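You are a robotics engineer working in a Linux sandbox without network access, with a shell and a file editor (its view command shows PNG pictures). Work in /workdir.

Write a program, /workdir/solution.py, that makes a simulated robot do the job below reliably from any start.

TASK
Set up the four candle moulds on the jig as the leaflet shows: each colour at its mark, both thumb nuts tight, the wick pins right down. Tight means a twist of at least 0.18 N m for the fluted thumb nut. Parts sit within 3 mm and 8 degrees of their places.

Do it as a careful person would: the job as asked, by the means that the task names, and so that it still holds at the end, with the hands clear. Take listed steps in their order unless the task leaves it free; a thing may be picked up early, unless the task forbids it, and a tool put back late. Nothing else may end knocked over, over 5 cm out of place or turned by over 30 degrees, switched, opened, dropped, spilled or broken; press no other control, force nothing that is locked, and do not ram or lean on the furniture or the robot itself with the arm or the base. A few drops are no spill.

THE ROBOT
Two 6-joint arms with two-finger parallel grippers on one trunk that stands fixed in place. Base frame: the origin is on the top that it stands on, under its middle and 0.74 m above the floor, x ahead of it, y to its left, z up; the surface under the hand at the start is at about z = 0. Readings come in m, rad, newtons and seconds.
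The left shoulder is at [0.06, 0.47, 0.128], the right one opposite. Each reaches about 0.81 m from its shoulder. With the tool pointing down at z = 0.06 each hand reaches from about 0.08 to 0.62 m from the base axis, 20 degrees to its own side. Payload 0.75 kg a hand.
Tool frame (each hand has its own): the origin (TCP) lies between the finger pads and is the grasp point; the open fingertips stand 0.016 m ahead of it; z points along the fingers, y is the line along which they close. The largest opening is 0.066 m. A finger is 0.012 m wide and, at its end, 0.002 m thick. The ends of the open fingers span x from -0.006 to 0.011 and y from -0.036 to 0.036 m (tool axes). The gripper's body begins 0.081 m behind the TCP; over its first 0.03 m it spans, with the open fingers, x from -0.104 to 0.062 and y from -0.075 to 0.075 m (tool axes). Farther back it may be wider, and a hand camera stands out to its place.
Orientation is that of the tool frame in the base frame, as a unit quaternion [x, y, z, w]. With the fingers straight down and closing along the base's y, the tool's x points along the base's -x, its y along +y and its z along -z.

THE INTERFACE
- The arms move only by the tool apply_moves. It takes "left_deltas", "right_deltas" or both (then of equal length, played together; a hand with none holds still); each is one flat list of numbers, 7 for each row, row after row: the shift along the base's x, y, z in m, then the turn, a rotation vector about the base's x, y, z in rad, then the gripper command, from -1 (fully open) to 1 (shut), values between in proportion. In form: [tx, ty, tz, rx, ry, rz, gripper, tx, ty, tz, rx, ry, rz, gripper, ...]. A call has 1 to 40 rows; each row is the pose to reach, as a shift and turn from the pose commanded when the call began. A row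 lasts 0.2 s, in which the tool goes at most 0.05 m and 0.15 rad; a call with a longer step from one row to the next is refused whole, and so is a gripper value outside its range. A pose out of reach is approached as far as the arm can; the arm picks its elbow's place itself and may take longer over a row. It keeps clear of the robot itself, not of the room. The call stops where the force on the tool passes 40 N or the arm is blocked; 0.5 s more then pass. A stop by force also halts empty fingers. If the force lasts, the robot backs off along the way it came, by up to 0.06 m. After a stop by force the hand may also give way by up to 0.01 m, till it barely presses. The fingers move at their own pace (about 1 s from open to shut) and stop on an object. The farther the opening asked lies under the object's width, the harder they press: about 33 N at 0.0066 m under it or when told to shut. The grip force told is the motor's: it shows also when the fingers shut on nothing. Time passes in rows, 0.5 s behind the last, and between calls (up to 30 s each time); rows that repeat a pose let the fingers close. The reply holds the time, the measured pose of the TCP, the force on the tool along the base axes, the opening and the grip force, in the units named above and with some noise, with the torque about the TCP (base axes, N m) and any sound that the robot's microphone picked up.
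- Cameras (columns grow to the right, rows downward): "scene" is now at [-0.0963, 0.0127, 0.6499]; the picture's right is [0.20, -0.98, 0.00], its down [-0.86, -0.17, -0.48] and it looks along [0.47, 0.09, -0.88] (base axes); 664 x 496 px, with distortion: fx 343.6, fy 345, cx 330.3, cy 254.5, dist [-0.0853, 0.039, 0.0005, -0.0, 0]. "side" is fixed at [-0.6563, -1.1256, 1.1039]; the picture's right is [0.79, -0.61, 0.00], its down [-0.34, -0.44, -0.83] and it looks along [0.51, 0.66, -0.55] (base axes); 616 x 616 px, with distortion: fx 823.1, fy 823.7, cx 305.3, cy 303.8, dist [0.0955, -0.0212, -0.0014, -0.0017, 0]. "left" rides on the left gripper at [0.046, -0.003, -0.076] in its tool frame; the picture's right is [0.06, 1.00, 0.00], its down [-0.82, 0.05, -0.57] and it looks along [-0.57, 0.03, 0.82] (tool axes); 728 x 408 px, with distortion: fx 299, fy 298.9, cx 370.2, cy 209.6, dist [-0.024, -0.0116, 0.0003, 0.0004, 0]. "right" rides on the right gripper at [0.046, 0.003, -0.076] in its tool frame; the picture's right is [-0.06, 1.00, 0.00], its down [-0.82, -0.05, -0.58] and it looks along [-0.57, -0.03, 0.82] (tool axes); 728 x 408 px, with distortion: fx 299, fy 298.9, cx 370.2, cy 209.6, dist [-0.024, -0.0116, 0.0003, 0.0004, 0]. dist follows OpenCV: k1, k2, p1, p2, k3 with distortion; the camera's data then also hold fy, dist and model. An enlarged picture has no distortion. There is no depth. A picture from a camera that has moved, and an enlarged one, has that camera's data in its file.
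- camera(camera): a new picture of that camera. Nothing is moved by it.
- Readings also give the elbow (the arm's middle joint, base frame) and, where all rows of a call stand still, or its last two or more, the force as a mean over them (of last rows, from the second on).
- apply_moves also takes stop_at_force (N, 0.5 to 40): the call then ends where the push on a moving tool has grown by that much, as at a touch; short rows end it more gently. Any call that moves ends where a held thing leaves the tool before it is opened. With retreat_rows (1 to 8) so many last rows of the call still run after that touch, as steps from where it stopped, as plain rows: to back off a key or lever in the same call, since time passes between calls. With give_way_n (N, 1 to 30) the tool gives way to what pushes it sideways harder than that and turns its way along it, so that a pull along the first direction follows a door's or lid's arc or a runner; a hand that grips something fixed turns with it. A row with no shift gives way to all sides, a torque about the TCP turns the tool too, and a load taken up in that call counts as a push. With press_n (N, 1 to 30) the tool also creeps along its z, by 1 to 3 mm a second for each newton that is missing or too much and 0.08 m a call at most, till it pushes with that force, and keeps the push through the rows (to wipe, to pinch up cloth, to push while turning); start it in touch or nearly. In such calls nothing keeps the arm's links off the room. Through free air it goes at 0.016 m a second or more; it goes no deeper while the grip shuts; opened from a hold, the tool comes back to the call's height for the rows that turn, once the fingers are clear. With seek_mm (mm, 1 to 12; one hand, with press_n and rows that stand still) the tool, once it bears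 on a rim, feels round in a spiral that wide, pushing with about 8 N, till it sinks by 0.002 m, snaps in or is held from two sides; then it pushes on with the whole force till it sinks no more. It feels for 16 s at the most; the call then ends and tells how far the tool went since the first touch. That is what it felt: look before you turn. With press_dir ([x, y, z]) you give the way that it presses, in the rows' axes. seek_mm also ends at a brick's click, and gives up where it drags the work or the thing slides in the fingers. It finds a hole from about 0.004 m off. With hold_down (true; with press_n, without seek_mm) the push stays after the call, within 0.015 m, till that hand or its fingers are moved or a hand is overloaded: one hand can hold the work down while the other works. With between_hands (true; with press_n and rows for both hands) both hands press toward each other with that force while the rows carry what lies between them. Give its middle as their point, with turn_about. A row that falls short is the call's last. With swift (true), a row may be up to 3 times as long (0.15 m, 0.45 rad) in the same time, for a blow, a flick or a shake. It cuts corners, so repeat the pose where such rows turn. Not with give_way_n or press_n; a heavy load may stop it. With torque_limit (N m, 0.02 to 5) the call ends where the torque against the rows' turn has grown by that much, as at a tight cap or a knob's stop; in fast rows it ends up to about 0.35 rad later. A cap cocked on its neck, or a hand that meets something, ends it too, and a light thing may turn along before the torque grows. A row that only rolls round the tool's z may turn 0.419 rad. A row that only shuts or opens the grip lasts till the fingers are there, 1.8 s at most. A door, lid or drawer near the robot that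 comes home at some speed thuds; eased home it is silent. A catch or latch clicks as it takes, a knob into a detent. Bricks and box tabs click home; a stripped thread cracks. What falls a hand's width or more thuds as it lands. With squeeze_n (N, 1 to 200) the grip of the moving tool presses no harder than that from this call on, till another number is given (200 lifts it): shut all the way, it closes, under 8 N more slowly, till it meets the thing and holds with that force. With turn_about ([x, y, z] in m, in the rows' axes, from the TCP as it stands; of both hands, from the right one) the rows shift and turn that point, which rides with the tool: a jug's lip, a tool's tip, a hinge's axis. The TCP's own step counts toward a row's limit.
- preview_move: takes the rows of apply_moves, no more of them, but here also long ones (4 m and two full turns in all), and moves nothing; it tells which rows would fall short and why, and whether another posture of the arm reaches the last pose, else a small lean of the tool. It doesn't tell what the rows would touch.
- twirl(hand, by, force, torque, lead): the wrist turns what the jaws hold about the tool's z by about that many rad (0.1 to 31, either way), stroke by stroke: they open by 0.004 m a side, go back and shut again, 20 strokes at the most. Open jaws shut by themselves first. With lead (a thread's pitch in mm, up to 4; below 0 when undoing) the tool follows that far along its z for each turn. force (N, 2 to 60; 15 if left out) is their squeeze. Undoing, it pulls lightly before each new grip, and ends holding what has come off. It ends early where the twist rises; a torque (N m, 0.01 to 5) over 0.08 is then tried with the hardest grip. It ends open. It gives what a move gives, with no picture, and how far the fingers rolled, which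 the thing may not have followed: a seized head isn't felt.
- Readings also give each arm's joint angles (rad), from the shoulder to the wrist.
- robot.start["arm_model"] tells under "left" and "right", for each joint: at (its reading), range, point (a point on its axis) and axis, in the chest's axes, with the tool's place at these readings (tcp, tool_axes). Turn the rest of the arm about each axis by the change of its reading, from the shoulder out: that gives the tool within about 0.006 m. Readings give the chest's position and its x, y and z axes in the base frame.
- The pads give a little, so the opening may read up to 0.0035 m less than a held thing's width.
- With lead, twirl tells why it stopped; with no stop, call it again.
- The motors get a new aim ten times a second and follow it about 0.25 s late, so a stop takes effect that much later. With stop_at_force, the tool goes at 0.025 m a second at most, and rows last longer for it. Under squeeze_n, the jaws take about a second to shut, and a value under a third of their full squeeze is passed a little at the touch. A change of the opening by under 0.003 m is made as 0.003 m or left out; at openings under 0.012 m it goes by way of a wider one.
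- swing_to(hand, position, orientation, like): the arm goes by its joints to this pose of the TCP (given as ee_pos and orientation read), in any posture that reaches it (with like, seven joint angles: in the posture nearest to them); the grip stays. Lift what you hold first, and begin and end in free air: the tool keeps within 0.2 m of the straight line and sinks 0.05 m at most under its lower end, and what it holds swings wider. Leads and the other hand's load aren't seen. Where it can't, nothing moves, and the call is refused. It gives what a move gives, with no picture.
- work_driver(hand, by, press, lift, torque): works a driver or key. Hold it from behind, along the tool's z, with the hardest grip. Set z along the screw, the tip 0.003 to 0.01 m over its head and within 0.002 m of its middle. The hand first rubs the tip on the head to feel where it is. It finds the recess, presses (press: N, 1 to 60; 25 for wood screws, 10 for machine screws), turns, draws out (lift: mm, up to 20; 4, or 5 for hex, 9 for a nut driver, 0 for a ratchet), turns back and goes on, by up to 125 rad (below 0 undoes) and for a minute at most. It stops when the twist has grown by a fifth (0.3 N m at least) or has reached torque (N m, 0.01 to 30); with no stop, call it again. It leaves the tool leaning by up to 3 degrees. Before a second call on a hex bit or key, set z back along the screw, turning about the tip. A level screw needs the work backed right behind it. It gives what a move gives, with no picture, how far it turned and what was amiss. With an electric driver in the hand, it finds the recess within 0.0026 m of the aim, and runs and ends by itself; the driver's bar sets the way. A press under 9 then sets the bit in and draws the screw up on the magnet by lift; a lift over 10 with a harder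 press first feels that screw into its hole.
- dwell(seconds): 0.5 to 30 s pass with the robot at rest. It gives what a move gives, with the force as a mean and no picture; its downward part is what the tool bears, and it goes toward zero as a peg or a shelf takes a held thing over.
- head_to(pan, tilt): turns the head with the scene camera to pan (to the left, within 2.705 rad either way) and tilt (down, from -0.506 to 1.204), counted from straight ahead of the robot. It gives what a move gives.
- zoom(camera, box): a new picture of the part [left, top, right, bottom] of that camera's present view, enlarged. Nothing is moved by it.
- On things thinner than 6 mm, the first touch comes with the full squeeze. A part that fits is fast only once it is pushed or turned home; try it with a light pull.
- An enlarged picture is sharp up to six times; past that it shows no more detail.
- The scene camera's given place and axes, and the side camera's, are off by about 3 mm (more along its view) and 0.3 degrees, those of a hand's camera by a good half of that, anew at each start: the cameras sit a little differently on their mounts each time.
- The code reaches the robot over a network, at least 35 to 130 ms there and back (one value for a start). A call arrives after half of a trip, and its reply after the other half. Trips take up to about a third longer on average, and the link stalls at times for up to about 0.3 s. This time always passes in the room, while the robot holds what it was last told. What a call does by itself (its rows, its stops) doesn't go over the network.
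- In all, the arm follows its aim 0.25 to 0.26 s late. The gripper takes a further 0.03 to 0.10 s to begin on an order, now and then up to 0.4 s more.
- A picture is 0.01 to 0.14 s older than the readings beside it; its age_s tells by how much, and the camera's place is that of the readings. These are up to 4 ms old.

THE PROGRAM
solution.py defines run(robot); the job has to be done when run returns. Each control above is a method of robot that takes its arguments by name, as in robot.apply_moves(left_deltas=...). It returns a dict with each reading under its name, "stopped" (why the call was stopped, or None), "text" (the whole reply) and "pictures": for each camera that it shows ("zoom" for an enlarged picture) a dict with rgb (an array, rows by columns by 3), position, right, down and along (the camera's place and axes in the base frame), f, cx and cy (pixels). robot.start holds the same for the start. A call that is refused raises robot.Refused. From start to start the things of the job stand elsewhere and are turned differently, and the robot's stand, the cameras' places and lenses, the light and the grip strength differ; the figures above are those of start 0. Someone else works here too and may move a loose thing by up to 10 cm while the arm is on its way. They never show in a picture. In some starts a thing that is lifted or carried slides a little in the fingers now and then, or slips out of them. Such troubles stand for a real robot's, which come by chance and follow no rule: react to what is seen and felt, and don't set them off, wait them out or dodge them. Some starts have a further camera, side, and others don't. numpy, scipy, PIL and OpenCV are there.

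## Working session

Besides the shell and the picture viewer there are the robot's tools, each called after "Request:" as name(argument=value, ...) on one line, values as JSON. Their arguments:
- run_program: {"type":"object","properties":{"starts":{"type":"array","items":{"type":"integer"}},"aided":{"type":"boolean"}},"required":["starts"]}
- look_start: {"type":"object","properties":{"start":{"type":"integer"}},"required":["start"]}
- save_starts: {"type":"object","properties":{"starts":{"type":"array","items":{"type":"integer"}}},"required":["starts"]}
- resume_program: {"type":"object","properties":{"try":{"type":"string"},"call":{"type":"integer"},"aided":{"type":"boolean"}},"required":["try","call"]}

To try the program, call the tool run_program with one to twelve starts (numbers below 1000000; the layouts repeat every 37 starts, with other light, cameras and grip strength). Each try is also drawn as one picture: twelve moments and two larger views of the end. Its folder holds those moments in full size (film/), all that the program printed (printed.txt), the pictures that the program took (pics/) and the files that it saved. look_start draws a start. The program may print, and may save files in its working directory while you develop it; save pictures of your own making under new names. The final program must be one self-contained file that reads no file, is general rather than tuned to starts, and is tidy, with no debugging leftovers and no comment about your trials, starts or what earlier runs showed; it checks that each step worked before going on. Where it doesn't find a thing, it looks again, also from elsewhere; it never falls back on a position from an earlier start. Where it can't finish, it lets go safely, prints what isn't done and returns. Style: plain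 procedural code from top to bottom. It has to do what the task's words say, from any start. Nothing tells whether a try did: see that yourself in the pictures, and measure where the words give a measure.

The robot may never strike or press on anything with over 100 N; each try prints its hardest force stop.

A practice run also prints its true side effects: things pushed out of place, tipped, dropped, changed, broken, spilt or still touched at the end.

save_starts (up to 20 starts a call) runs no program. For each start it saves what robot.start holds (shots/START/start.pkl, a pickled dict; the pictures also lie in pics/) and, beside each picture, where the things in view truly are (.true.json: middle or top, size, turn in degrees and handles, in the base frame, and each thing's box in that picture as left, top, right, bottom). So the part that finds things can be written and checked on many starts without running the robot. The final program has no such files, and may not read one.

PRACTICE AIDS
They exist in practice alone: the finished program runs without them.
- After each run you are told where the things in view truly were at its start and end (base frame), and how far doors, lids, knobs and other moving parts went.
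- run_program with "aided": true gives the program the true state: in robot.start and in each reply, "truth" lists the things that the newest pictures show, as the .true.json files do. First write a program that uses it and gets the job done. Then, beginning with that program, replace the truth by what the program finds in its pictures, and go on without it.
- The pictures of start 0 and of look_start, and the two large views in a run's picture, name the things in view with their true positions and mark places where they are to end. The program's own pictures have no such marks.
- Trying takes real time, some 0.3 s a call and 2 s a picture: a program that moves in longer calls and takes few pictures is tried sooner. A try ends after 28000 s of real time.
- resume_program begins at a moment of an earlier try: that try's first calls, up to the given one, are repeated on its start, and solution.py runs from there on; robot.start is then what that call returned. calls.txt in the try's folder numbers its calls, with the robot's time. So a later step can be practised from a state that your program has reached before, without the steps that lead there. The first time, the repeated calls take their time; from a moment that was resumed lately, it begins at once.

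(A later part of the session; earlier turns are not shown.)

Request:
run_program(starts=[111,112,114,117,120,121,124,125,127,128,129,130])

```text
start 111: the program ran to its end; ended at 1729 s after 1186 calls; force stops 0; side effects: none; picture: runs/025_start111/film.png
truly, at the start (base frame, m): round mould seal middle [0.285, -0.281, 0.004], turned 40.0 degrees; round mould tube middle [0.304, 0.281, 0.035], turned -120.0 degrees; round centring cap middle [0.062, 0.192, 0.012], turned 61.0 degrees; wick pin middle [0.376, -0.201, 0.058], turned -90.0 degrees; square mould seal middle [0.468, -0.245, 0.004], turned -125.0 degrees; square mould tube middle [0.388, 0.373, 0.035], turned -93.0 degrees; square centring cap middle [0.149, -0.009, 0.012], turned -102.0 degrees; wick pin middle [0.376, -0.241, 0.058], turned -90.0 degrees; hexagonal mould seal middle [0.477, 0.457, 0.004], turned -72.0 degrees; hexagonal mould tube middle [0.117, 0.323, 0.035], turned -162.0 degrees; hexagonal centring cap middle [0.15, -0.26, 0.012], turned 178.0 degrees; wick pin middle [0.376, -0.281, 0.058], turned -90.0 degrees; octagonal mould seal middle [0.234, 0.487, 0.004], turned 46.0 degrees; octagonal mould tube middle [0.131, 0.086, 0.035], turned 87.0 degrees; octagonal centring cap middle [0.473, -0.366, 0.012], turned -22.0 degrees; wick pin middle [0.376, -0.321, 0.058], turned -90.0 degrees
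truly, at the end (base frame, m): round mould seal middle [0.24, 0.178, 0.02], turned 92.0 degrees; round mould tube middle [0.24, 0.178, 0.059], turned 16.0 degrees; round centring cap middle [0.241, 0.178, 0.1], turned 91.0 degrees; wick pin middle [0.241, 0.177, 0.076], turned -59.0 degrees; square mould seal middle [0.24, 0.088, 0.02], turned -91.0 degrees; square mould tube middle [0.24, 0.088, 0.059], turned 180.0 degrees; square centring cap middle [0.24, 0.088, 0.099], turned -1.0 degrees; wick pin middle [0.241, 0.012, 0.076], turned -32.0 degrees; hexagonal mould seal middle [0.241, 0.012, 0.02], turned -150.0 degrees; hexagonal mould tube middle [0.24, 0.012, 0.059], turned -30.0 degrees; hexagonal centring cap middle [0.24, 0.012, 0.1], turned 149.0 degrees; wick pin middle [0.241, -0.077, 0.076], turned 131.0 degrees; octagonal mould seal middle [0.24, -0.078, 0.02], turned -135.0 degrees; octagonal mould tube middle [0.24, -0.078, 0.059], turned 92.0 degrees; octagonal centring cap middle [0.24, -0.078, 0.099], turned 47.0 degrees; wick pin middle [0.24, 0.089, 0.076], turned -30.0 degrees
260 Trouble: injected drop of the pink tube.
507 Trouble: injected drop of the purple cap.
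639 Trouble: injected drop of the nut.
1081 Trouble: injected drop of the pin.
1186 All four moulds are set up.
t 1727

start 112: the program ran to its end; ended at 1824 s after 1229 calls; force stops 0; side effects: none; picture: runs/025_start112/film.png
truly, at the start (base frame, m): round mould seal middle [0.517, -0.282, 0.004], turned -128.0 degrees; round mould tube middle [0.389, 0.366, 0.035], turned -16.0 degrees; round centring cap middle [0.498, -0.017, 0.012], turned -85.0 degrees; wick pin middle [0.426, -0.251, 0.058], turned -90.0 degrees; square mould seal middle [0.395, -0.494, 0.004], turned -173.0 degrees; square mould tube middle [0.123, 0.147, 0.035], turned -132.0 degrees; square centring cap middle [0.514, 0.26, 0.012], turned -93.0 degrees; wick pin middle [0.426, -0.291, 0.058], turned -90.0 degrees; hexagonal mould seal middle [0.41, 0.461, 0.004], turned 109.0 degrees; hexagonal mould tube middle [0.118, -0.043, 0.035], turned 11.0 degrees; hexagonal centring cap middle [0.196, -0.21, 0.012], turned -100.0 degrees; wick pin middle [0.426, -0.331, 0.058], turned -90.0 degrees; octagonal mould seal middle [0.427, 0.278, 0.004], turned 119.0 degrees; octagonal mould tube middle [0.409, 0.141, 0.035], turned -54.0 degrees; octagonal centring cap middle [0.493, -0.126, 0.012], turned -4.0 degrees; wick pin middle [0.426, -0.371, 0.058], turned -90.0 degrees
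truly, at the end (base frame, m): round mould seal middle [0.291, 0.128, 0.02], turned -97.0 degrees; round mould tube middle [0.291, 0.128, 0.059], turned -75.0 degrees; round centring cap middle [0.291, 0.128, 0.099], turned -86.0 degrees; wick pin middle [0.291, -0.127, 0.076], turned -177.0 degrees; square mould seal middle [0.29, 0.038, 0.02], turned -90.0 degrees; square mould tube middle [0.29, 0.038, 0.059], turned -180.0 degrees; square centring cap middle [0.29, 0.038, 0.099], turned -180.0 degrees; wick pin middle [0.291, -0.037, 0.076], turned -15.0 degrees; hexagonal mould seal middle [0.29, -0.037, 0.02], turned 30.0 degrees; hexagonal mould tube middle [0.29, -0.038, 0.059], turned -30.0 degrees; hexagonal centring cap middle [0.29, -0.038, 0.099], turned -90.0 degrees; wick pin middle [0.29, 0.038, 0.076], turned -31.0 degrees; octagonal mould seal middle [0.29, -0.128, 0.02], turned 46.0 degrees; octagonal mould tube middle [0.29, -0.128, 0.059], turned -89.0 degrees; octagonal centring cap middle [0.291, -0.128, 0.1], turned -44.0 degrees; wick pin middle [0.291, 0.128, 0.076], turned 139.0 degrees
81 Trouble: injected drop of the yellow seal.
437 Trouble: injected drop of the yellow cap.
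566 Trouble: injected drop of the bar.
1082 Trouble: injected drop of the pin.
1229 All four moulds are set up.
t 1822

start 114: the program ran to its end; ended at 1488 s after 1072 calls; force stops 0; side effects: none; picture: runs/025_start114/film.png
truly, at the start (base frame, m): round mould seal middle [0.036, -0.121, 0.004], turned 133.0 degrees; round mould tube middle [0.169, 0.166, 0.035], turned -93.0 degrees; round centring cap middle [0.457, 0.027, 0.012], turned 57.0 degrees; wick pin middle [0.376, -0.301, 0.058], turned -90.0 degrees; square mould seal middle [0.284, -0.299, 0.004], turned -4.0 degrees; square mould tube middle [0.24, 0.213, 0.035], turned 95.0 degrees; square centring cap middle [0.396, 0.162, 0.012], turned -136.0 degrees; wick pin middle [0.376, -0.341, 0.058], turned -90.0 degrees; hexagonal mould seal middle [0.565, 0.335, 0.004], turned 26.0 degrees; hexagonal mould tube middle [0.2, 0.294, 0.035], turned -173.0 degrees; hexagonal centring cap middle [0.426, -0.488, 0.012], turned -97.0 degrees; wick pin middle [0.376, -0.381, 0.058], turned -90.0 degrees; octagonal mould seal middle [0.401, 0.249, 0.004], turned -139.0 degrees; octagonal mould tube middle [0.29, 0.389, 0.035], turned 147.0 degrees; octagonal centring cap middle [0.449, -0.138, 0.012], turned -138.0 degrees; wick pin middle [0.376, -0.421, 0.058], turned -90.0 degrees
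truly, at the end (base frame, m): round mould seal middle [0.24, 0.079, 0.02], turned 156.0 degrees; round mould tube middle [0.24, 0.078, 0.059], turned -96.0 degrees; round centring cap middle [0.24, 0.077, 0.099], turned 42.0 degrees; wick pin middle [0.24, -0.013, 0.076], turned 134.0 degrees; square mould seal middle [0.24, -0.013, 0.02], turned -90.0 degrees; square mould tube middle [0.24, -0.012, 0.059], turned 90.0 degrees; square centring cap middle [0.24, -0.012, 0.099], turned 180.0 degrees; wick pin middle [0.24, -0.087, 0.076], turned -60.0 degrees; hexagonal mould seal middle [0.24, -0.088, 0.02], turned -30.0 degrees; hexagonal mould tube middle [0.24, -0.088, 0.059], turned 90.0 degrees; hexagonal centring cap middle [0.241, -0.087, 0.099], turned -30.0 degrees; wick pin middle [0.24, -0.177, 0.076], turned 9.0 degrees; octagonal mould seal middle [0.24, -0.178, 0.02], turned -180.0 degrees; octagonal mould tube middle [0.24, -0.178, 0.059], turned 90.0 degrees; octagonal centring cap middle [0.24, -0.178, 0.1], turned 180.0 degrees; wick pin middle [0.24, 0.077, 0.076], turned -30.0 degrees
221 Trouble: injected drop of the teal tube.
398 Trouble: injected drop of the teal cap.
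724 Trouble: injected drop of the nut.
999 Trouble: injected drop of the pin.
1072 All four moulds are set up.
t 1486

start 117: the program ran to its end; ended at 2511 s after 1791 calls; force stops 0; side effects: gw wick pin is still touched; picture: runs/025_start117/film.png
truly, at the start (base frame, m): round mould seal middle [0.075, 0.129, 0.004], turned 0.0 degrees; round mould tube middle [0.236, 0.646, 0.035], turned 8.0 degrees; round centring cap middle [0.439, 0.688, 0.012], turned -94.0 degrees; wick pin middle [0.426, -0.051, 0.058], turned -90.0 degrees; square mould seal middle [0.227, -0.092, 0.004], turned -40.0 degrees; square mould tube middle [0.489, 0.552, 0.035], turned 145.0 degrees; square centring cap middle [0.208, 0.412, 0.012], turned -176.0 degrees; wick pin middle [0.426, -0.091, 0.058], turned -90.0 degrees; hexagonal mould seal middle [0.269, 0.517, 0.004], turned 72.0 degrees; hexagonal mould tube middle [0.487, 0.17, 0.035], turned 68.0 degrees; hexagonal centring cap middle [0.263, -0.209, 0.012], turned 115.0 degrees; wick pin middle [0.426, -0.131, 0.058], turned -90.0 degrees; octagonal mould seal middle [0.104, 0.278, 0.004], turned 48.0 degrees; octagonal mould tube middle [0.403, 0.289, 0.035], turned 173.0 degrees; octagonal centring cap middle [0.559, -0.104, 0.012], turned 134.0 degrees; wick pin middle [0.426, -0.171, 0.058], turned -90.0 degrees
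truly, at the end (base frame, m): round mould seal middle [0.29, 0.329, 0.02], turned -5.0 degrees; round mould tube middle [0.29, 0.328, 0.059], turned -98.0 degrees; round centring cap middle [0.29, 0.328, 0.1], turned -175.0 degrees; wick pin middle [0.29, 0.327, 0.076], turned -105.0 degrees; square mould seal middle [0.29, 0.238, 0.02], turned -180.0 degrees; square mould tube middle [0.29, 0.238, 0.059], turned 90.0 degrees; square centring cap middle [0.291, 0.237, 0.099], turned 90.0 degrees; wick pin middle [0.291, 0.237, 0.076], turned -135.0 degrees; hexagonal mould seal middle [0.29, 0.162, 0.02], turned 150.0 degrees; hexagonal mould tube middle [0.29, 0.162, 0.059], turned 90.0 degrees; hexagonal centring cap middle [0.291, 0.161, 0.1], turned -150.0 degrees; wick pin middle [0.291, 0.163, 0.229], turned 45.0 degrees; octagonal mould seal middle [0.291, 0.072, 0.02], turned -180.0 degrees; octagonal mould tube middle [0.29, 0.072, 0.059], turned 90.0 degrees; octagonal centring cap middle [0.29, 0.071, 0.099], turned -135.0 degrees; wick pin middle [0.426, -0.171, 0.058], turned -90.0 degrees
205 Trouble: injected drop of the teal tube.
395 Trouble: injected drop of the purple cap.
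578 Trouble: injected drop of the bar.
934 Trouble: the nut is not where it was.
964 Trouble: the fingers have not closed on the nut.
1031 Trouble: the right arm does not reach that far.
1126 Trouble: the nut has turned too far in the fingers.
1232 Trouble: the nut has turned too far in the fingers.
1367 Trouble: the right nut does not go in.
1500 Trouble: the right nut does not go in.
1791 TimeoutError('dev limit')
t 2511

start 120: the program ran to its end; ended at 1571 s after 1241 calls; force stops 0; side effects: none; picture: runs/025_start120/film.png
truly, at the start (base frame, m): round mould seal middle [0.5, -0.255, 0.004], turned -141.0 degrees; round mould tube middle [0.394, 0.039, 0.035], turned -101.0 degrees; round centring cap middle [0.144, -0.087, 0.012], turned 28.0 degrees; wick pin middle [0.426, -0.351, 0.058], turned -90.0 degrees; square mould seal middle [0.235, -0.409, 0.004], turned 16.0 degrees; square mould tube middle [0.379, 0.129, 0.035], turned 156.0 degrees; square centring cap middle [0.392, 0.271, 0.012], turned -57.0 degrees; wick pin middle [0.426, -0.391, 0.058], turned -90.0 degrees; hexagonal mould seal middle [0.184, 0.322, 0.004], turned -142.0 degrees; hexagonal mould tube middle [0.388, -0.043, 0.035], turned 114.0 degrees; hexagonal centring cap middle [0.166, -0.179, 0.012], turned -109.0 degrees; wick pin middle [0.426, -0.431, 0.058], turned -90.0 degrees; octagonal mould seal middle [0.144, 0.202, 0.004], turned 57.0 degrees; octagonal mould tube middle [0.13, 0.028, 0.035], turned -114.0 degrees; octagonal centring cap middle [0.184, -0.26, 0.012], turned 141.0 degrees; wick pin middle [0.426, -0.471, 0.058], turned -90.0 degrees
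truly, at the end (base frame, m): round mould seal middle [0.29, 0.028, 0.02], turned 153.0 degrees; round mould tube middle [0.291, 0.028, 0.059], turned -115.0 degrees; round centring cap middle [0.291, 0.028, 0.1], turned 42.0 degrees; wick pin middle [0.426, -0.351, 0.058], turned -90.0 degrees; square mould seal middle [0.29, -0.062, 0.02], turned -1.0 degrees; square mould tube middle [0.29, -0.062, 0.059], turned 90.0 degrees; square centring cap middle [0.291, -0.062, 0.099], turned 90.0 degrees; wick pin middle [0.426, -0.391, 0.058], turned -90.0 degrees; hexagonal mould seal middle [0.29, -0.138, 0.02], turned -30.0 degrees; hexagonal mould tube middle [0.29, -0.138, 0.059], turned -90.0 degrees; hexagonal centring cap middle [0.29, -0.137, 0.099], turned -89.0 degrees; wick pin middle [0.426, -0.431, 0.058], turned -90.0 degrees; octagonal mould seal middle [0.29, -0.229, 0.02], turned 135.0 degrees; octagonal mould tube middle [0.29, -0.228, 0.059], turned -90.0 degrees; octagonal centring cap middle [0.29, -0.228, 0.099], turned 134.0 degrees; wick pin middle [0.426, -0.471, 0.058], turned -90.0 degrees
40 Trouble: injected drop of the pink seal.
542 Trouble: injected drop of the bar.
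808 Trouble: injected drop of the nut.
866 Trouble: the fingers have not closed on the nut.
905 Trouble: the left arm does not get to where it is sent.
930 Trouble: the left arm was stopped: it does not follow.
969 Trouble: the left arm does not get to where it is sent.
989 Trouble: the left arm does not get to where it is sent.
1020 Trouble: the fingers have not closed on the nut.
1065 Trouble: the left arm was stopped: it does not follow.
1114 Trouble: the fingers have not closed on the nut.
1153 Trouble: the left arm does not get to where it is sent.
1173 Trouble: the left arm does not get to where it is sent.
1204 Trouble: the fingers have not closed on the nut.
1241 Not done: right nut, pink pin, teal pin, yellow pin, purple pin.
t 1571

start 121: the program ran to its end; ended at 1642 s after 1204 calls; force stops 0; side effects: none; picture: runs/025_start121/film.png
truly, at the start (base frame, m): round mould seal middle [0.11, -0.061, 0.004], turned 161.0 degrees; round mould tube middle [0.513, 0.143, 0.035], turned 95.0 degrees; round centring cap middle [0.153, 0.598, 0.012], turned 4.0 degrees; wick pin middle [0.426, -0.051, 0.058], turned -90.0 degrees; square mould seal middle [0.528, -0.243, 0.004], turned -164.0 degrees; square mould tube middle [0.529, 0.508, 0.035], turned -147.0 degrees; square centring cap middle [0.491, 0.375, 0.012], turned -168.0 degrees; wick pin middle [0.426, -0.091, 0.058], turned -90.0 degrees; hexagonal mould seal middle [0.306, 0.673, 0.004], turned 117.0 degrees; hexagonal mould tube middle [0.382, 0.525, 0.035], turned 41.0 degrees; hexagonal centring cap middle [0.238, -0.087, 0.012], turned 179.0 degrees; wick pin middle [0.426, -0.131, 0.058], turned -90.0 degrees; octagonal mould seal middle [0.325, 0.42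, 0.004], turned -164.0 degrees; octagonal mould tube middle [0.405, 0.344, 0.035], turned 37.0 degrees; octagonal centring cap middle [0.151, 0.083, 0.012], turned 18.0 degrees; wick pin middle [0.426, -0.171, 0.058], turned -90.0 degrees
truly, at the end (base frame, m): round mould seal middle [0.29, 0.327, 0.02], turned 116.0 degrees; round mould tube middle [0.29, 0.328, 0.059], turned -170.0 degrees; round centring cap middle [0.291, 0.328, 0.1], turned -104.0 degrees; wick pin middle [0.291, 0.328, 0.076], turned 145.0 degrees; square mould seal middle [0.29, 0.237, 0.02], turned 90.0 degrees; square mould tube middle [0.29, 0.238, 0.059], turned 91.0 degrees; square centring cap middle [0.29, 0.238, 0.099], turned -89.0 degrees; wick pin middle [0.29, 0.238, 0.075], turned 15.0 degrees; hexagonal mould seal middle [0.29, 0.163, 0.02], turned 30.0 degrees; hexagonal mould tube middle [0.29, 0.162, 0.059], turned -30.0 degrees; hexagonal centring cap middle [0.29, 0.162, 0.099], turned -150.0 degrees; wick pin middle [0.291, 0.162, 0.076], turned 15.0 degrees; octagonal mould seal middle [0.29, 0.072, 0.02], turned 91.0 degrees; octagonal mould tube middle [0.29, 0.072, 0.059], turned -44.0 degrees; octagonal centring cap middle [0.29, 0.072, 0.1], turned 46.0 degrees; wick pin middle [0.29, 0.072, 0.076], turned -33.0 degrees
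361 Trouble: injected drop of the teal cap.
493 Trouble: injected drop of the bar.
783 Trouble: injected drop of the nut.
1004 Trouble: injected drop of the pin.
1204 All four moulds are set up.
t 1641

start 124: the program ran to its end; ended at 1777 s after 1222 calls; force stops 0; side effects: none; picture: runs/025_start124/film.png
truly, at the start (base frame, m): round mould seal middle [0.307, -0.25, 0.004], turned 156.0 degrees; round mould tube middle [0.16, 0.171, 0.035], turned -151.0 degrees; round centring cap middle [0.429, 0.525, 0.012], turned 105.0 degrees; wick pin middle [0.376, -0.101, 0.058], turned -90.0 degrees; square mould seal middle [0.019, 0.105, 0.004], turned -167.0 degrees; square mould tube middle [0.174, 0.335, 0.019], turned -55.0 degrees; square centring cap middle [0.349, 0.501, 0.012], turned -151.0 degrees; wick pin middle [0.376, -0.141, 0.058], turned -90.0 degrees; hexagonal mould seal middle [0.238, 0.406, 0.004], turned 19.0 degrees; hexagonal mould tube middle [0.129, 0.292, 0.035], turned 108.0 degrees; hexagonal centring cap middle [0.139, -0.213, 0.012], turned -91.0 degrees; wick pin middle [0.376, -0.181, 0.058], turned -90.0 degrees; octagonal mould seal middle [0.44, 0.297, 0.004], turned 60.0 degrees; octagonal mould tube middle [0.35, 0.428, 0.035], turned 10.0 degrees; octagonal centring cap middle [0.247, -0.132, 0.012], turned 120.0 degrees; wick pin middle [0.376, -0.221, 0.058], turned -90.0 degrees
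truly, at the end (base frame, m): round mould seal middle [0.24, 0.278, 0.02], turned -122.0 degrees; round mould tube middle [0.24, 0.277, 0.059], turned -151.0 degrees; round centring cap middle [0.241, 0.277, 0.1], turned 38.0 degrees; wick pin middle [0.24, 0.113, 0.076], turned 59.0 degrees; square mould seal middle [0.24, 0.188, 0.02], turned 90.0 degrees; square mould tube middle [0.24, 0.188, 0.059], turned 0.0 degrees; square centring cap middle [0.24, 0.188, 0.099], turned 90.0 degrees; wick pin middle [0.241, 0.022, 0.076], turned -44.0 degrees; hexagonal mould seal middle [0.24, 0.112, 0.02], turned 90.0 degrees; hexagonal mould tube middle [0.24, 0.112, 0.059], turned 150.0 degrees; hexagonal centring cap middle [0.24, 0.112, 0.1], turned 150.0 degrees; wick pin middle [0.241, 0.188, 0.076], turned -45.0 degrees; octagonal mould seal middle [0.24, 0.022, 0.02], turned -90.0 degrees; octagonal mould tube middle [0.24, 0.022, 0.059], turned -90.0 degrees; octagonal centring cap middle [0.241, 0.022, 0.099], turned 135.0 degrees; wick pin middle [0.241, 0.277, 0.076], turned 90.0 degrees
104 Trouble: the purple seal is not where it was.
320 Trouble: injected drop of the teal tube.
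403 Trouble: injected drop of the pink cap.
558 Trouble: injected drop of the bar.
987 Trouble: injected drop of the pin.
1222 All four moulds are set up.
t 1775

start 125: the program ran to its end; ended at 1880 s after 1398 calls; force stops 0; side effects: none; picture: runs/025_start125/film.png
truly, at the start (base frame, m): round mould seal middle [0.136, -0.248, 0.004], turned -160.0 degrees; round mould tube middle [0.325, 0.225, 0.035], turned -141.0 degrees; round centring cap middle [0.497, 0.042, 0.012], turned 162.0 degrees; wick pin middle [0.426, -0.251, 0.058], turned -90.0 degrees; square mould seal middle [0.324, -0.372, 0.004], turned 91.0 degrees; square mould tube middle [0.394, 0.314, 0.035], turned -18.0 degrees; square centring cap middle [0.321, 0.482, 0.012], turned -47.0 degrees; wick pin middle [0.426, -0.291, 0.058], turned -90.0 degrees; hexagonal mould seal middle [0.155, 0.19, 0.004], turned 71.0 degrees; hexagonal mould tube middle [0.615, 0.312, 0.035], turned -150.0 degrees; hexagonal centring cap middle [0.483, -0.44, 0.012], turned 50.0 degrees; wick pin middle [0.426, -0.331, 0.058], turned -90.0 degrees; octagonal mould seal middle [0.237, 0.367, 0.004], turned -87.0 degrees; octagonal mould tube middle [0.14, 0.077, 0.035], turned 129.0 degrees; octagonal centring cap middle [0.113, -0.05, 0.012], turned 170.0 degrees; wick pin middle [0.426, -0.371, 0.058], turned -90.0 degrees
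truly, at the end (base frame, m): round mould seal middle [0.291, 0.128, 0.02], turned 177.0 degrees; round mould tube middle [0.29, 0.127, 0.059], turned -170.0 degrees; round centring cap middle [0.291, 0.127, 0.1], turned -63.0 degrees; wick pin middle [0.291, -0.127, 0.076], turned 134.0 degrees; square mould seal middle [0.289, 0.037, 0.02], turned -180.0 degrees; square mould tube middle [0.29, 0.038, 0.059], turned -90.0 degrees; square centring cap middle [0.291, 0.038, 0.099], turned -180.0 degrees; wick pin middle [0.29, -0.037, 0.076], turned -28.0 degrees; hexagonal mould seal middle [0.29, -0.038, 0.02], turned 90.0 degrees; hexagonal mould tube middle [0.29, -0.038, 0.059], turned 150.0 degrees; hexagonal centring cap middle [0.29, -0.038, 0.1], turned 150.0 degrees; wick pin middle [0.291, 0.039, 0.076], turned -31.0 degrees; octagonal mould seal middle [0.29, -0.128, 0.02], turned -134.0 degrees; octagonal mould tube middle [0.29, -0.128, 0.059], turned 91.0 degrees; octagonal centring cap middle [0.291, -0.128, 0.099], turned 136.0 degrees; wick pin middle [0.291, 0.127, 0.076], turned -31.0 degrees
369 Trouble: injected drop of the pink cap.
559 Trouble: injected drop of the bar.
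818 Trouble: injected drop of the nut.
865 Trouble: the right arm was stopped: stopped in row 1 (right hand): the held thing left the tool; the commanded
866 Trouble: the nut has slipped out of the fingers.
1201 Trouble: injected drop of the pin.
1277 Trouble: the fingers have not closed on the pin.
1398 All four moulds are set up.
t 1878

start 127: the program ran to its end; ended at 2260 s after 1350 calls; force stops 0; side effects: none; picture: runs/025_start127/film.png
truly, at the start (base frame, m): round mould seal middle [0.163, -0.362, 0.004], turned -62.0 degrees; round mould tube middle [0.099, 0.209, 0.035], turned -78.0 degrees; round centring cap middle [0.413, 0.456, 0.012], turned 161.0 degrees; wick pin middle [0.376, -0.201, 0.058], turned -90.0 degrees; square mould seal middle [0.431, -0.311, 0.004], turned 163.0 degrees; square mould tube middle [0.375, 0.559, 0.035], turned 45.0 degrees; square centring cap middle [0.177, 0.382, 0.012], turned -36.0 degrees; wick pin middle [0.376, -0.241, 0.058], turned -90.0 degrees; hexagonal mould seal middle [0.272, 0.383, 0.004], turned 170.0 degrees; hexagonal mould tube middle [0.133, -0.002, 0.035], turned -61.0 degrees; hexagonal centring cap middle [0.241, -0.225, 0.012], turned -75.0 degrees; wick pin middle [0.376, -0.281, 0.058], turned -90.0 degrees; octagonal mould seal middle [0.399, 0.305, 0.004], turned 41.0 degrees; octagonal mould tube middle [0.324, 0.484, 0.035], turned -90.0 degrees; octagonal centring cap middle [0.138, -0.081, 0.012], turned -173.0 degrees; wick pin middle [0.376, -0.321, 0.058], turned -90.0 degrees
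truly, at the end (base frame, m): round mould seal middle [0.24, 0.178, 0.02], turned 141.0 degrees; round mould tube middle [0.24, 0.178, 0.059], turned -79.0 degrees; round centring cap middle [0.24, 0.178, 0.1], turned 98.0 degrees; wick pin middle [0.24, 0.177, 0.076], turned -55.0 degrees; square mould seal middle [0.24, 0.088, 0.02], turned 90.0 degrees; square mould tube middle [0.24, 0.088, 0.059], turned 90.0 degrees; square centring cap middle [0.24, 0.088, 0.099], turned -90.0 degrees; wick pin middle [0.239, -0.077, 0.076], turned -29.0 degrees; hexagonal mould seal middle [0.24, 0.012, 0.02], turned -150.0 degrees; hexagonal mould tube middle [0.24, 0.012, 0.059], turned -30.0 degrees; hexagonal centring cap middle [0.24, 0.013, 0.099], turned -90.0 degrees; wick pin middle [0.24, 0.013, 0.076], turned -48.0 degrees; octagonal mould seal middle [0.241, -0.078, 0.02], turned 135.0 degrees; octagonal mould tube middle [0.24, -0.078, 0.059], turned -135.0 degrees; octagonal centring cap middle [0.24, -0.077, 0.099], turned 180.0 degrees; wick pin middle [0.239, 0.088, 0.076], turned -29.0 degrees
80 Trouble: injected drop of the yellow seal.
288 Trouble: injected drop of the teal tube.
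542 Trouble: injected drop of the bar.
601 Trouble: the left arm was stopped: it does not follow.
604 Trouble: the left arm was stopped: it does not follow.
748 Trouble: no hand gets at a bar.
801 Trouble: the fingers have not closed on the bar.
1287 Trouble: injected drop of the pin.
1350 All four moulds are set up.
t 2258

start 128: the program ran to its end; ended at 1834 s after 1259 calls; force stops 0; side effects: none; picture: runs/025_start128/film.png
truly, at the start (base frame, m): round mould seal middle [0.363, -0.428, 0.004], turned -149.0 degrees; round mould tube middle [0.509, 0.168, 0.035], turned 157.0 degrees; round centring cap middle [0.127, 0.171, 0.012], turned -91.0 degrees; wick pin middle [0.426, -0.251, 0.058], turned -90.0 degrees; square mould seal middle [0.272, -0.234, 0.004], turned -17.0 degrees; square mould tube middle [0.581, 0.343, 0.035], turned -161.0 degrees; square centring cap middle [0.202, -0.098, 0.012], turned 136.0 degrees; wick pin middle [0.426, -0.291, 0.058], turned -90.0 degrees; hexagonal mould seal middle [0.323, 0.516, 0.004], turned -66.0 degrees; hexagonal mould tube middle [0.455, 0.084, 0.035], turned 135.0 degrees; hexagonal centring cap middle [0.111, -0.32, 0.012], turned 157.0 degrees; wick pin middle [0.426, -0.331, 0.058], turned -90.0 degrees; octagonal mould seal middle [0.258, 0.242, 0.004], turned 167.0 degrees; octagonal mould tube middle [0.417, 0.372, 0.035], turned 91.0 degrees; octagonal centring cap middle [0.571, -0.271, 0.012], turned -152.0 degrees; wick pin middle [0.426, -0.371, 0.058], turned -90.0 degrees
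truly, at the end (base frame, m): round mould seal middle [0.29, 0.128, 0.02], turned 31.0 degrees; round mould tube middle [0.29, 0.128, 0.059], turned -98.0 degrees; round centring cap middle [0.289, 0.127, 0.1], turned -76.0 degrees; wick pin middle [0.291, -0.037, 0.076], turned 135.0 degrees; square mould seal middle [0.29, 0.038, 0.02], turned 0.0 degrees; square mould tube middle [0.29, 0.038, 0.059], turned 90.0 degrees; square centring cap middle [0.29, 0.039, 0.099], turned -180.0 degrees; wick pin middle [0.291, -0.128, 0.076], turned -30.0 degrees; hexagonal mould seal middle [0.289, -0.038, 0.02], turned -150.0 degrees; hexagonal mould tube middle [0.29, -0.038, 0.059], turned 150.0 degrees; hexagonal centring cap middle [0.29, -0.037, 0.1], turned 30.0 degrees; wick pin middle [0.29, 0.039, 0.076], turned -30.0 degrees; octagonal mould seal middle [0.29, -0.128, 0.02], turned 136.0 degrees; octagonal mould tube middle [0.29, -0.128, 0.059], turned -134.0 degrees; octagonal centring cap middle [0.291, -0.128, 0.099], turned -180.0 degrees; wick pin middle [0.29, 0.127, 0.076], turned 75.0 degrees
85 Trouble: the yellow seal is not where it was.
345 Trouble: injected drop of the purple tube.
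511 Trouble: injected drop of the purple cap.
859 Trouble: injected drop of the nut.
1078 Trouble: injected drop of the pin.
1259 All four moulds are set up.
t 1832

start 129: the program ran to its end; ended at 1076 s after 709 calls; force stops 0; side effects: none; picture: runs/025_start129/film.png
truly, at the start (base frame, m): round mould seal middle [0.375, -0.177, 0.004], turned -122.0 degrees; round mould tube middle [0.452, 0.024, 0.035], turned -79.0 degrees; round centring cap middle [0.041, 0.255, 0.012], turned -172.0 degrees; wick pin middle [0.376, -0.251, 0.058], turned -90.0 degrees; square mould seal middle [0.551, -0.321, 0.004], turned 157.0 degrees; square mould tube middle [0.409, 0.142, 0.035], turned -105.0 degrees; square centring cap middle [0.126, 0.077, 0.012], turned -4.0 degrees; wick pin middle [0.376, -0.291, 0.058], turned -90.0 degrees; hexagonal mould seal middle [0.278, 0.305, 0.004], turned -61.0 degrees; hexagonal mould tube middle [0.36, 0.368, 0.035], turned 84.0 degrees; hexagonal centring cap middle [0.468, -0.274, 0.012], turned 142.0 degrees; wick pin middle [0.376, -0.331, 0.058], turned -90.0 degrees; octagonal mould seal middle [0.556, 0.293, 0.004], turned -13.0 degrees; octagonal mould tube middle [0.21, 0.43, 0.035], turned 87.0 degrees; octagonal centring cap middle [0.127, -0.08, 0.012], turned -150.0 degrees; wick pin middle [0.376, -0.371, 0.058], turned -90.0 degrees
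truly, at the end (base frame, m): round mould seal middle [0.24, 0.127, 0.02], turned -143.0 degrees; round mould tube middle [0.24, 0.128, 0.059], turned -100.0 degrees; round centring cap middle [0.041, 0.255, 0.012], turned -172.0 degrees; wick pin middle [0.376, -0.251, 0.058], turned -90.0 degrees; square mould seal middle [0.239, 0.038, 0.02], turned -90.0 degrees; square mould tube middle [0.516, -0.024, 0.019], turned 2.0 degrees; square centring cap middle [0.126, 0.077, 0.012], turned -4.0 degrees; wick pin middle [0.376, -0.291, 0.058], turned -90.0 degrees; hexagonal mould seal middle [0.24, -0.039, 0.02], turned -90.0 degrees; hexagonal mould tube middle [0.24, -0.039, 0.059], turned -150.0 degrees; hexagonal centring cap middle [0.468, -0.274, 0.012], turned 142.0 degrees; wick pin middle [0.376, -0.331, 0.058], turned -90.0 degrees; octagonal mould seal middle [0.24, -0.129, 0.02], turned -135.0 degrees; octagonal mould tube middle [0.24, -0.129, 0.059], turned 180.0 degrees; octagonal centring cap middle [0.127, -0.08, 0.012], turned -150.0 degrees; wick pin middle [0.376, -0.371, 0.058], turned -90.0 degrees
123 Trouble: the purple seal is not where it was.
277 Trouble: injected drop of the teal tube.
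323 Trouble: the left arm was stopped: stopped in row 7 (left hand): the held thing left the tool; the commanded p
324 Trouble: the yellow tube has slipped out of the fingers.
433 Trouble: injected drop of the nut.
455 Trouble: no hand gets at a tube.
499 Trouble: no hand gets at a tube.
542 Trouble: no hand gets at a tube.
585 Trouble: no hand gets at a tube.
629 Trouble: no hand gets at a tube.
672 Trouble: no hand gets at a tube.
709 Not done: teal tube, pink cap, teal cap, yellow cap, purple cap, left bar, right bar, left nut, right nut, pin
t 1076

start 130: the program ran to its end; ended at 1171 s after 745 calls; force stops 0; side effects: none; picture: runs/025_start130/film.png
truly, at the start (base frame, m): round mould seal middle [0.256, -0.387, 0.004], turned 135.0 degrees; round mould tube middle [0.246, 0.244, 0.035], turned -165.0 degrees; round centring cap middle [0.41, 0.306, 0.012], turned 113.0 degrees; wick pin middle [0.426, -0.251, 0.058], turned -90.0 degrees; square mould seal middle [0.173, -0.034, 0.004], turned 124.0 degrees; square mould tube middle [0.381, 0.406, 0.035], turned 10.0 degrees; square centring cap middle [0.572, 0.367, 0.012], turned -93.0 degrees; wick pin middle [0.426, -0.291, 0.058], turned -90.0 degrees; hexagonal mould seal middle [0.481, 0.174, 0.004], turned 130.0 degrees; hexagonal mould tube middle [0.329, 0.309, 0.035], turned 34.0 degrees; hexagonal centring cap middle [0.239, -0.295, 0.012], turned 85.0 degrees; wick pin middle [0.426, -0.331, 0.058], turned -90.0 degrees; octagonal mould seal middle [0.226, 0.397, 0.004], turned -176.0 degrees; octagonal mould tube middle [0.118, 0.04, 0.035], turned 172.0 degrees; octagonal centring cap middle [0.137, -0.202, 0.012], turned -150.0 degrees; wick pin middle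 [0.426, -0.371, 0.058], turned -90.0 degrees
truly, at the end (base frame, m): round mould seal middle [0.29, 0.128, 0.02], turned 180.0 degrees; round mould tube middle [0.29, 0.129, 0.059], turned -179.0 degrees; round centring cap middle [0.41, 0.306, 0.012], turned 113.0 degrees; wick pin middle [0.426, -0.251, 0.058], turned -90.0 degrees; square mould seal middle [0.29, 0.038, 0.02], turned -90.0 degrees; square mould tube middle [0.361, 0.059, 0.019], turned 171.0 degrees; square centring cap middle [0.572, 0.367, 0.012], turned -93.0 degrees; wick pin middle [0.426, -0.291, 0.058], turned -90.0 degrees; hexagonal mould seal middle [0.29, -0.039, 0.02], turned -150.0 degrees; hexagonal mould tube middle [0.29, -0.038, 0.059], turned -30.0 degrees; hexagonal centring cap middle [0.239, -0.295, 0.012], turned 85.0 degrees; wick pin middle [0.426, -0.331, 0.058], turned -90.0 degrees; octagonal mould seal middle [0.291, -0.128, 0.02], turned 180.0 degrees; octagonal mould tube middle [0.29, -0.128, 0.059], turned -180.0 degrees; octagonal centring cap middle [0.137, -0.202, 0.012], turned -150.0 degrees; wick pin middle [0.426, -0.371, 0.058], turned -90.0 degrees
72 Trouble: injected drop of the yellow seal.
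304 Trouble: the teal tube is not where it was.
328 Trouble: injected drop of the teal tube.
448 Trouble: the fingers have not closed on the teal tube.
499 Trouble: the fingers have not closed on the teal tube.
553 Trouble: the fingers have not closed on the teal tube.
603 Trouble: the fingers have not closed on the teal tube.
655 Trouble: the fingers have not closed on the teal tube.
707 Trouble: the fingers have not closed on the teal tube.
745 Not done: teal tube, pink cap, teal cap, yellow cap, purple cap, left bar, right bar, left nut, right nut, pin
t 1171
```

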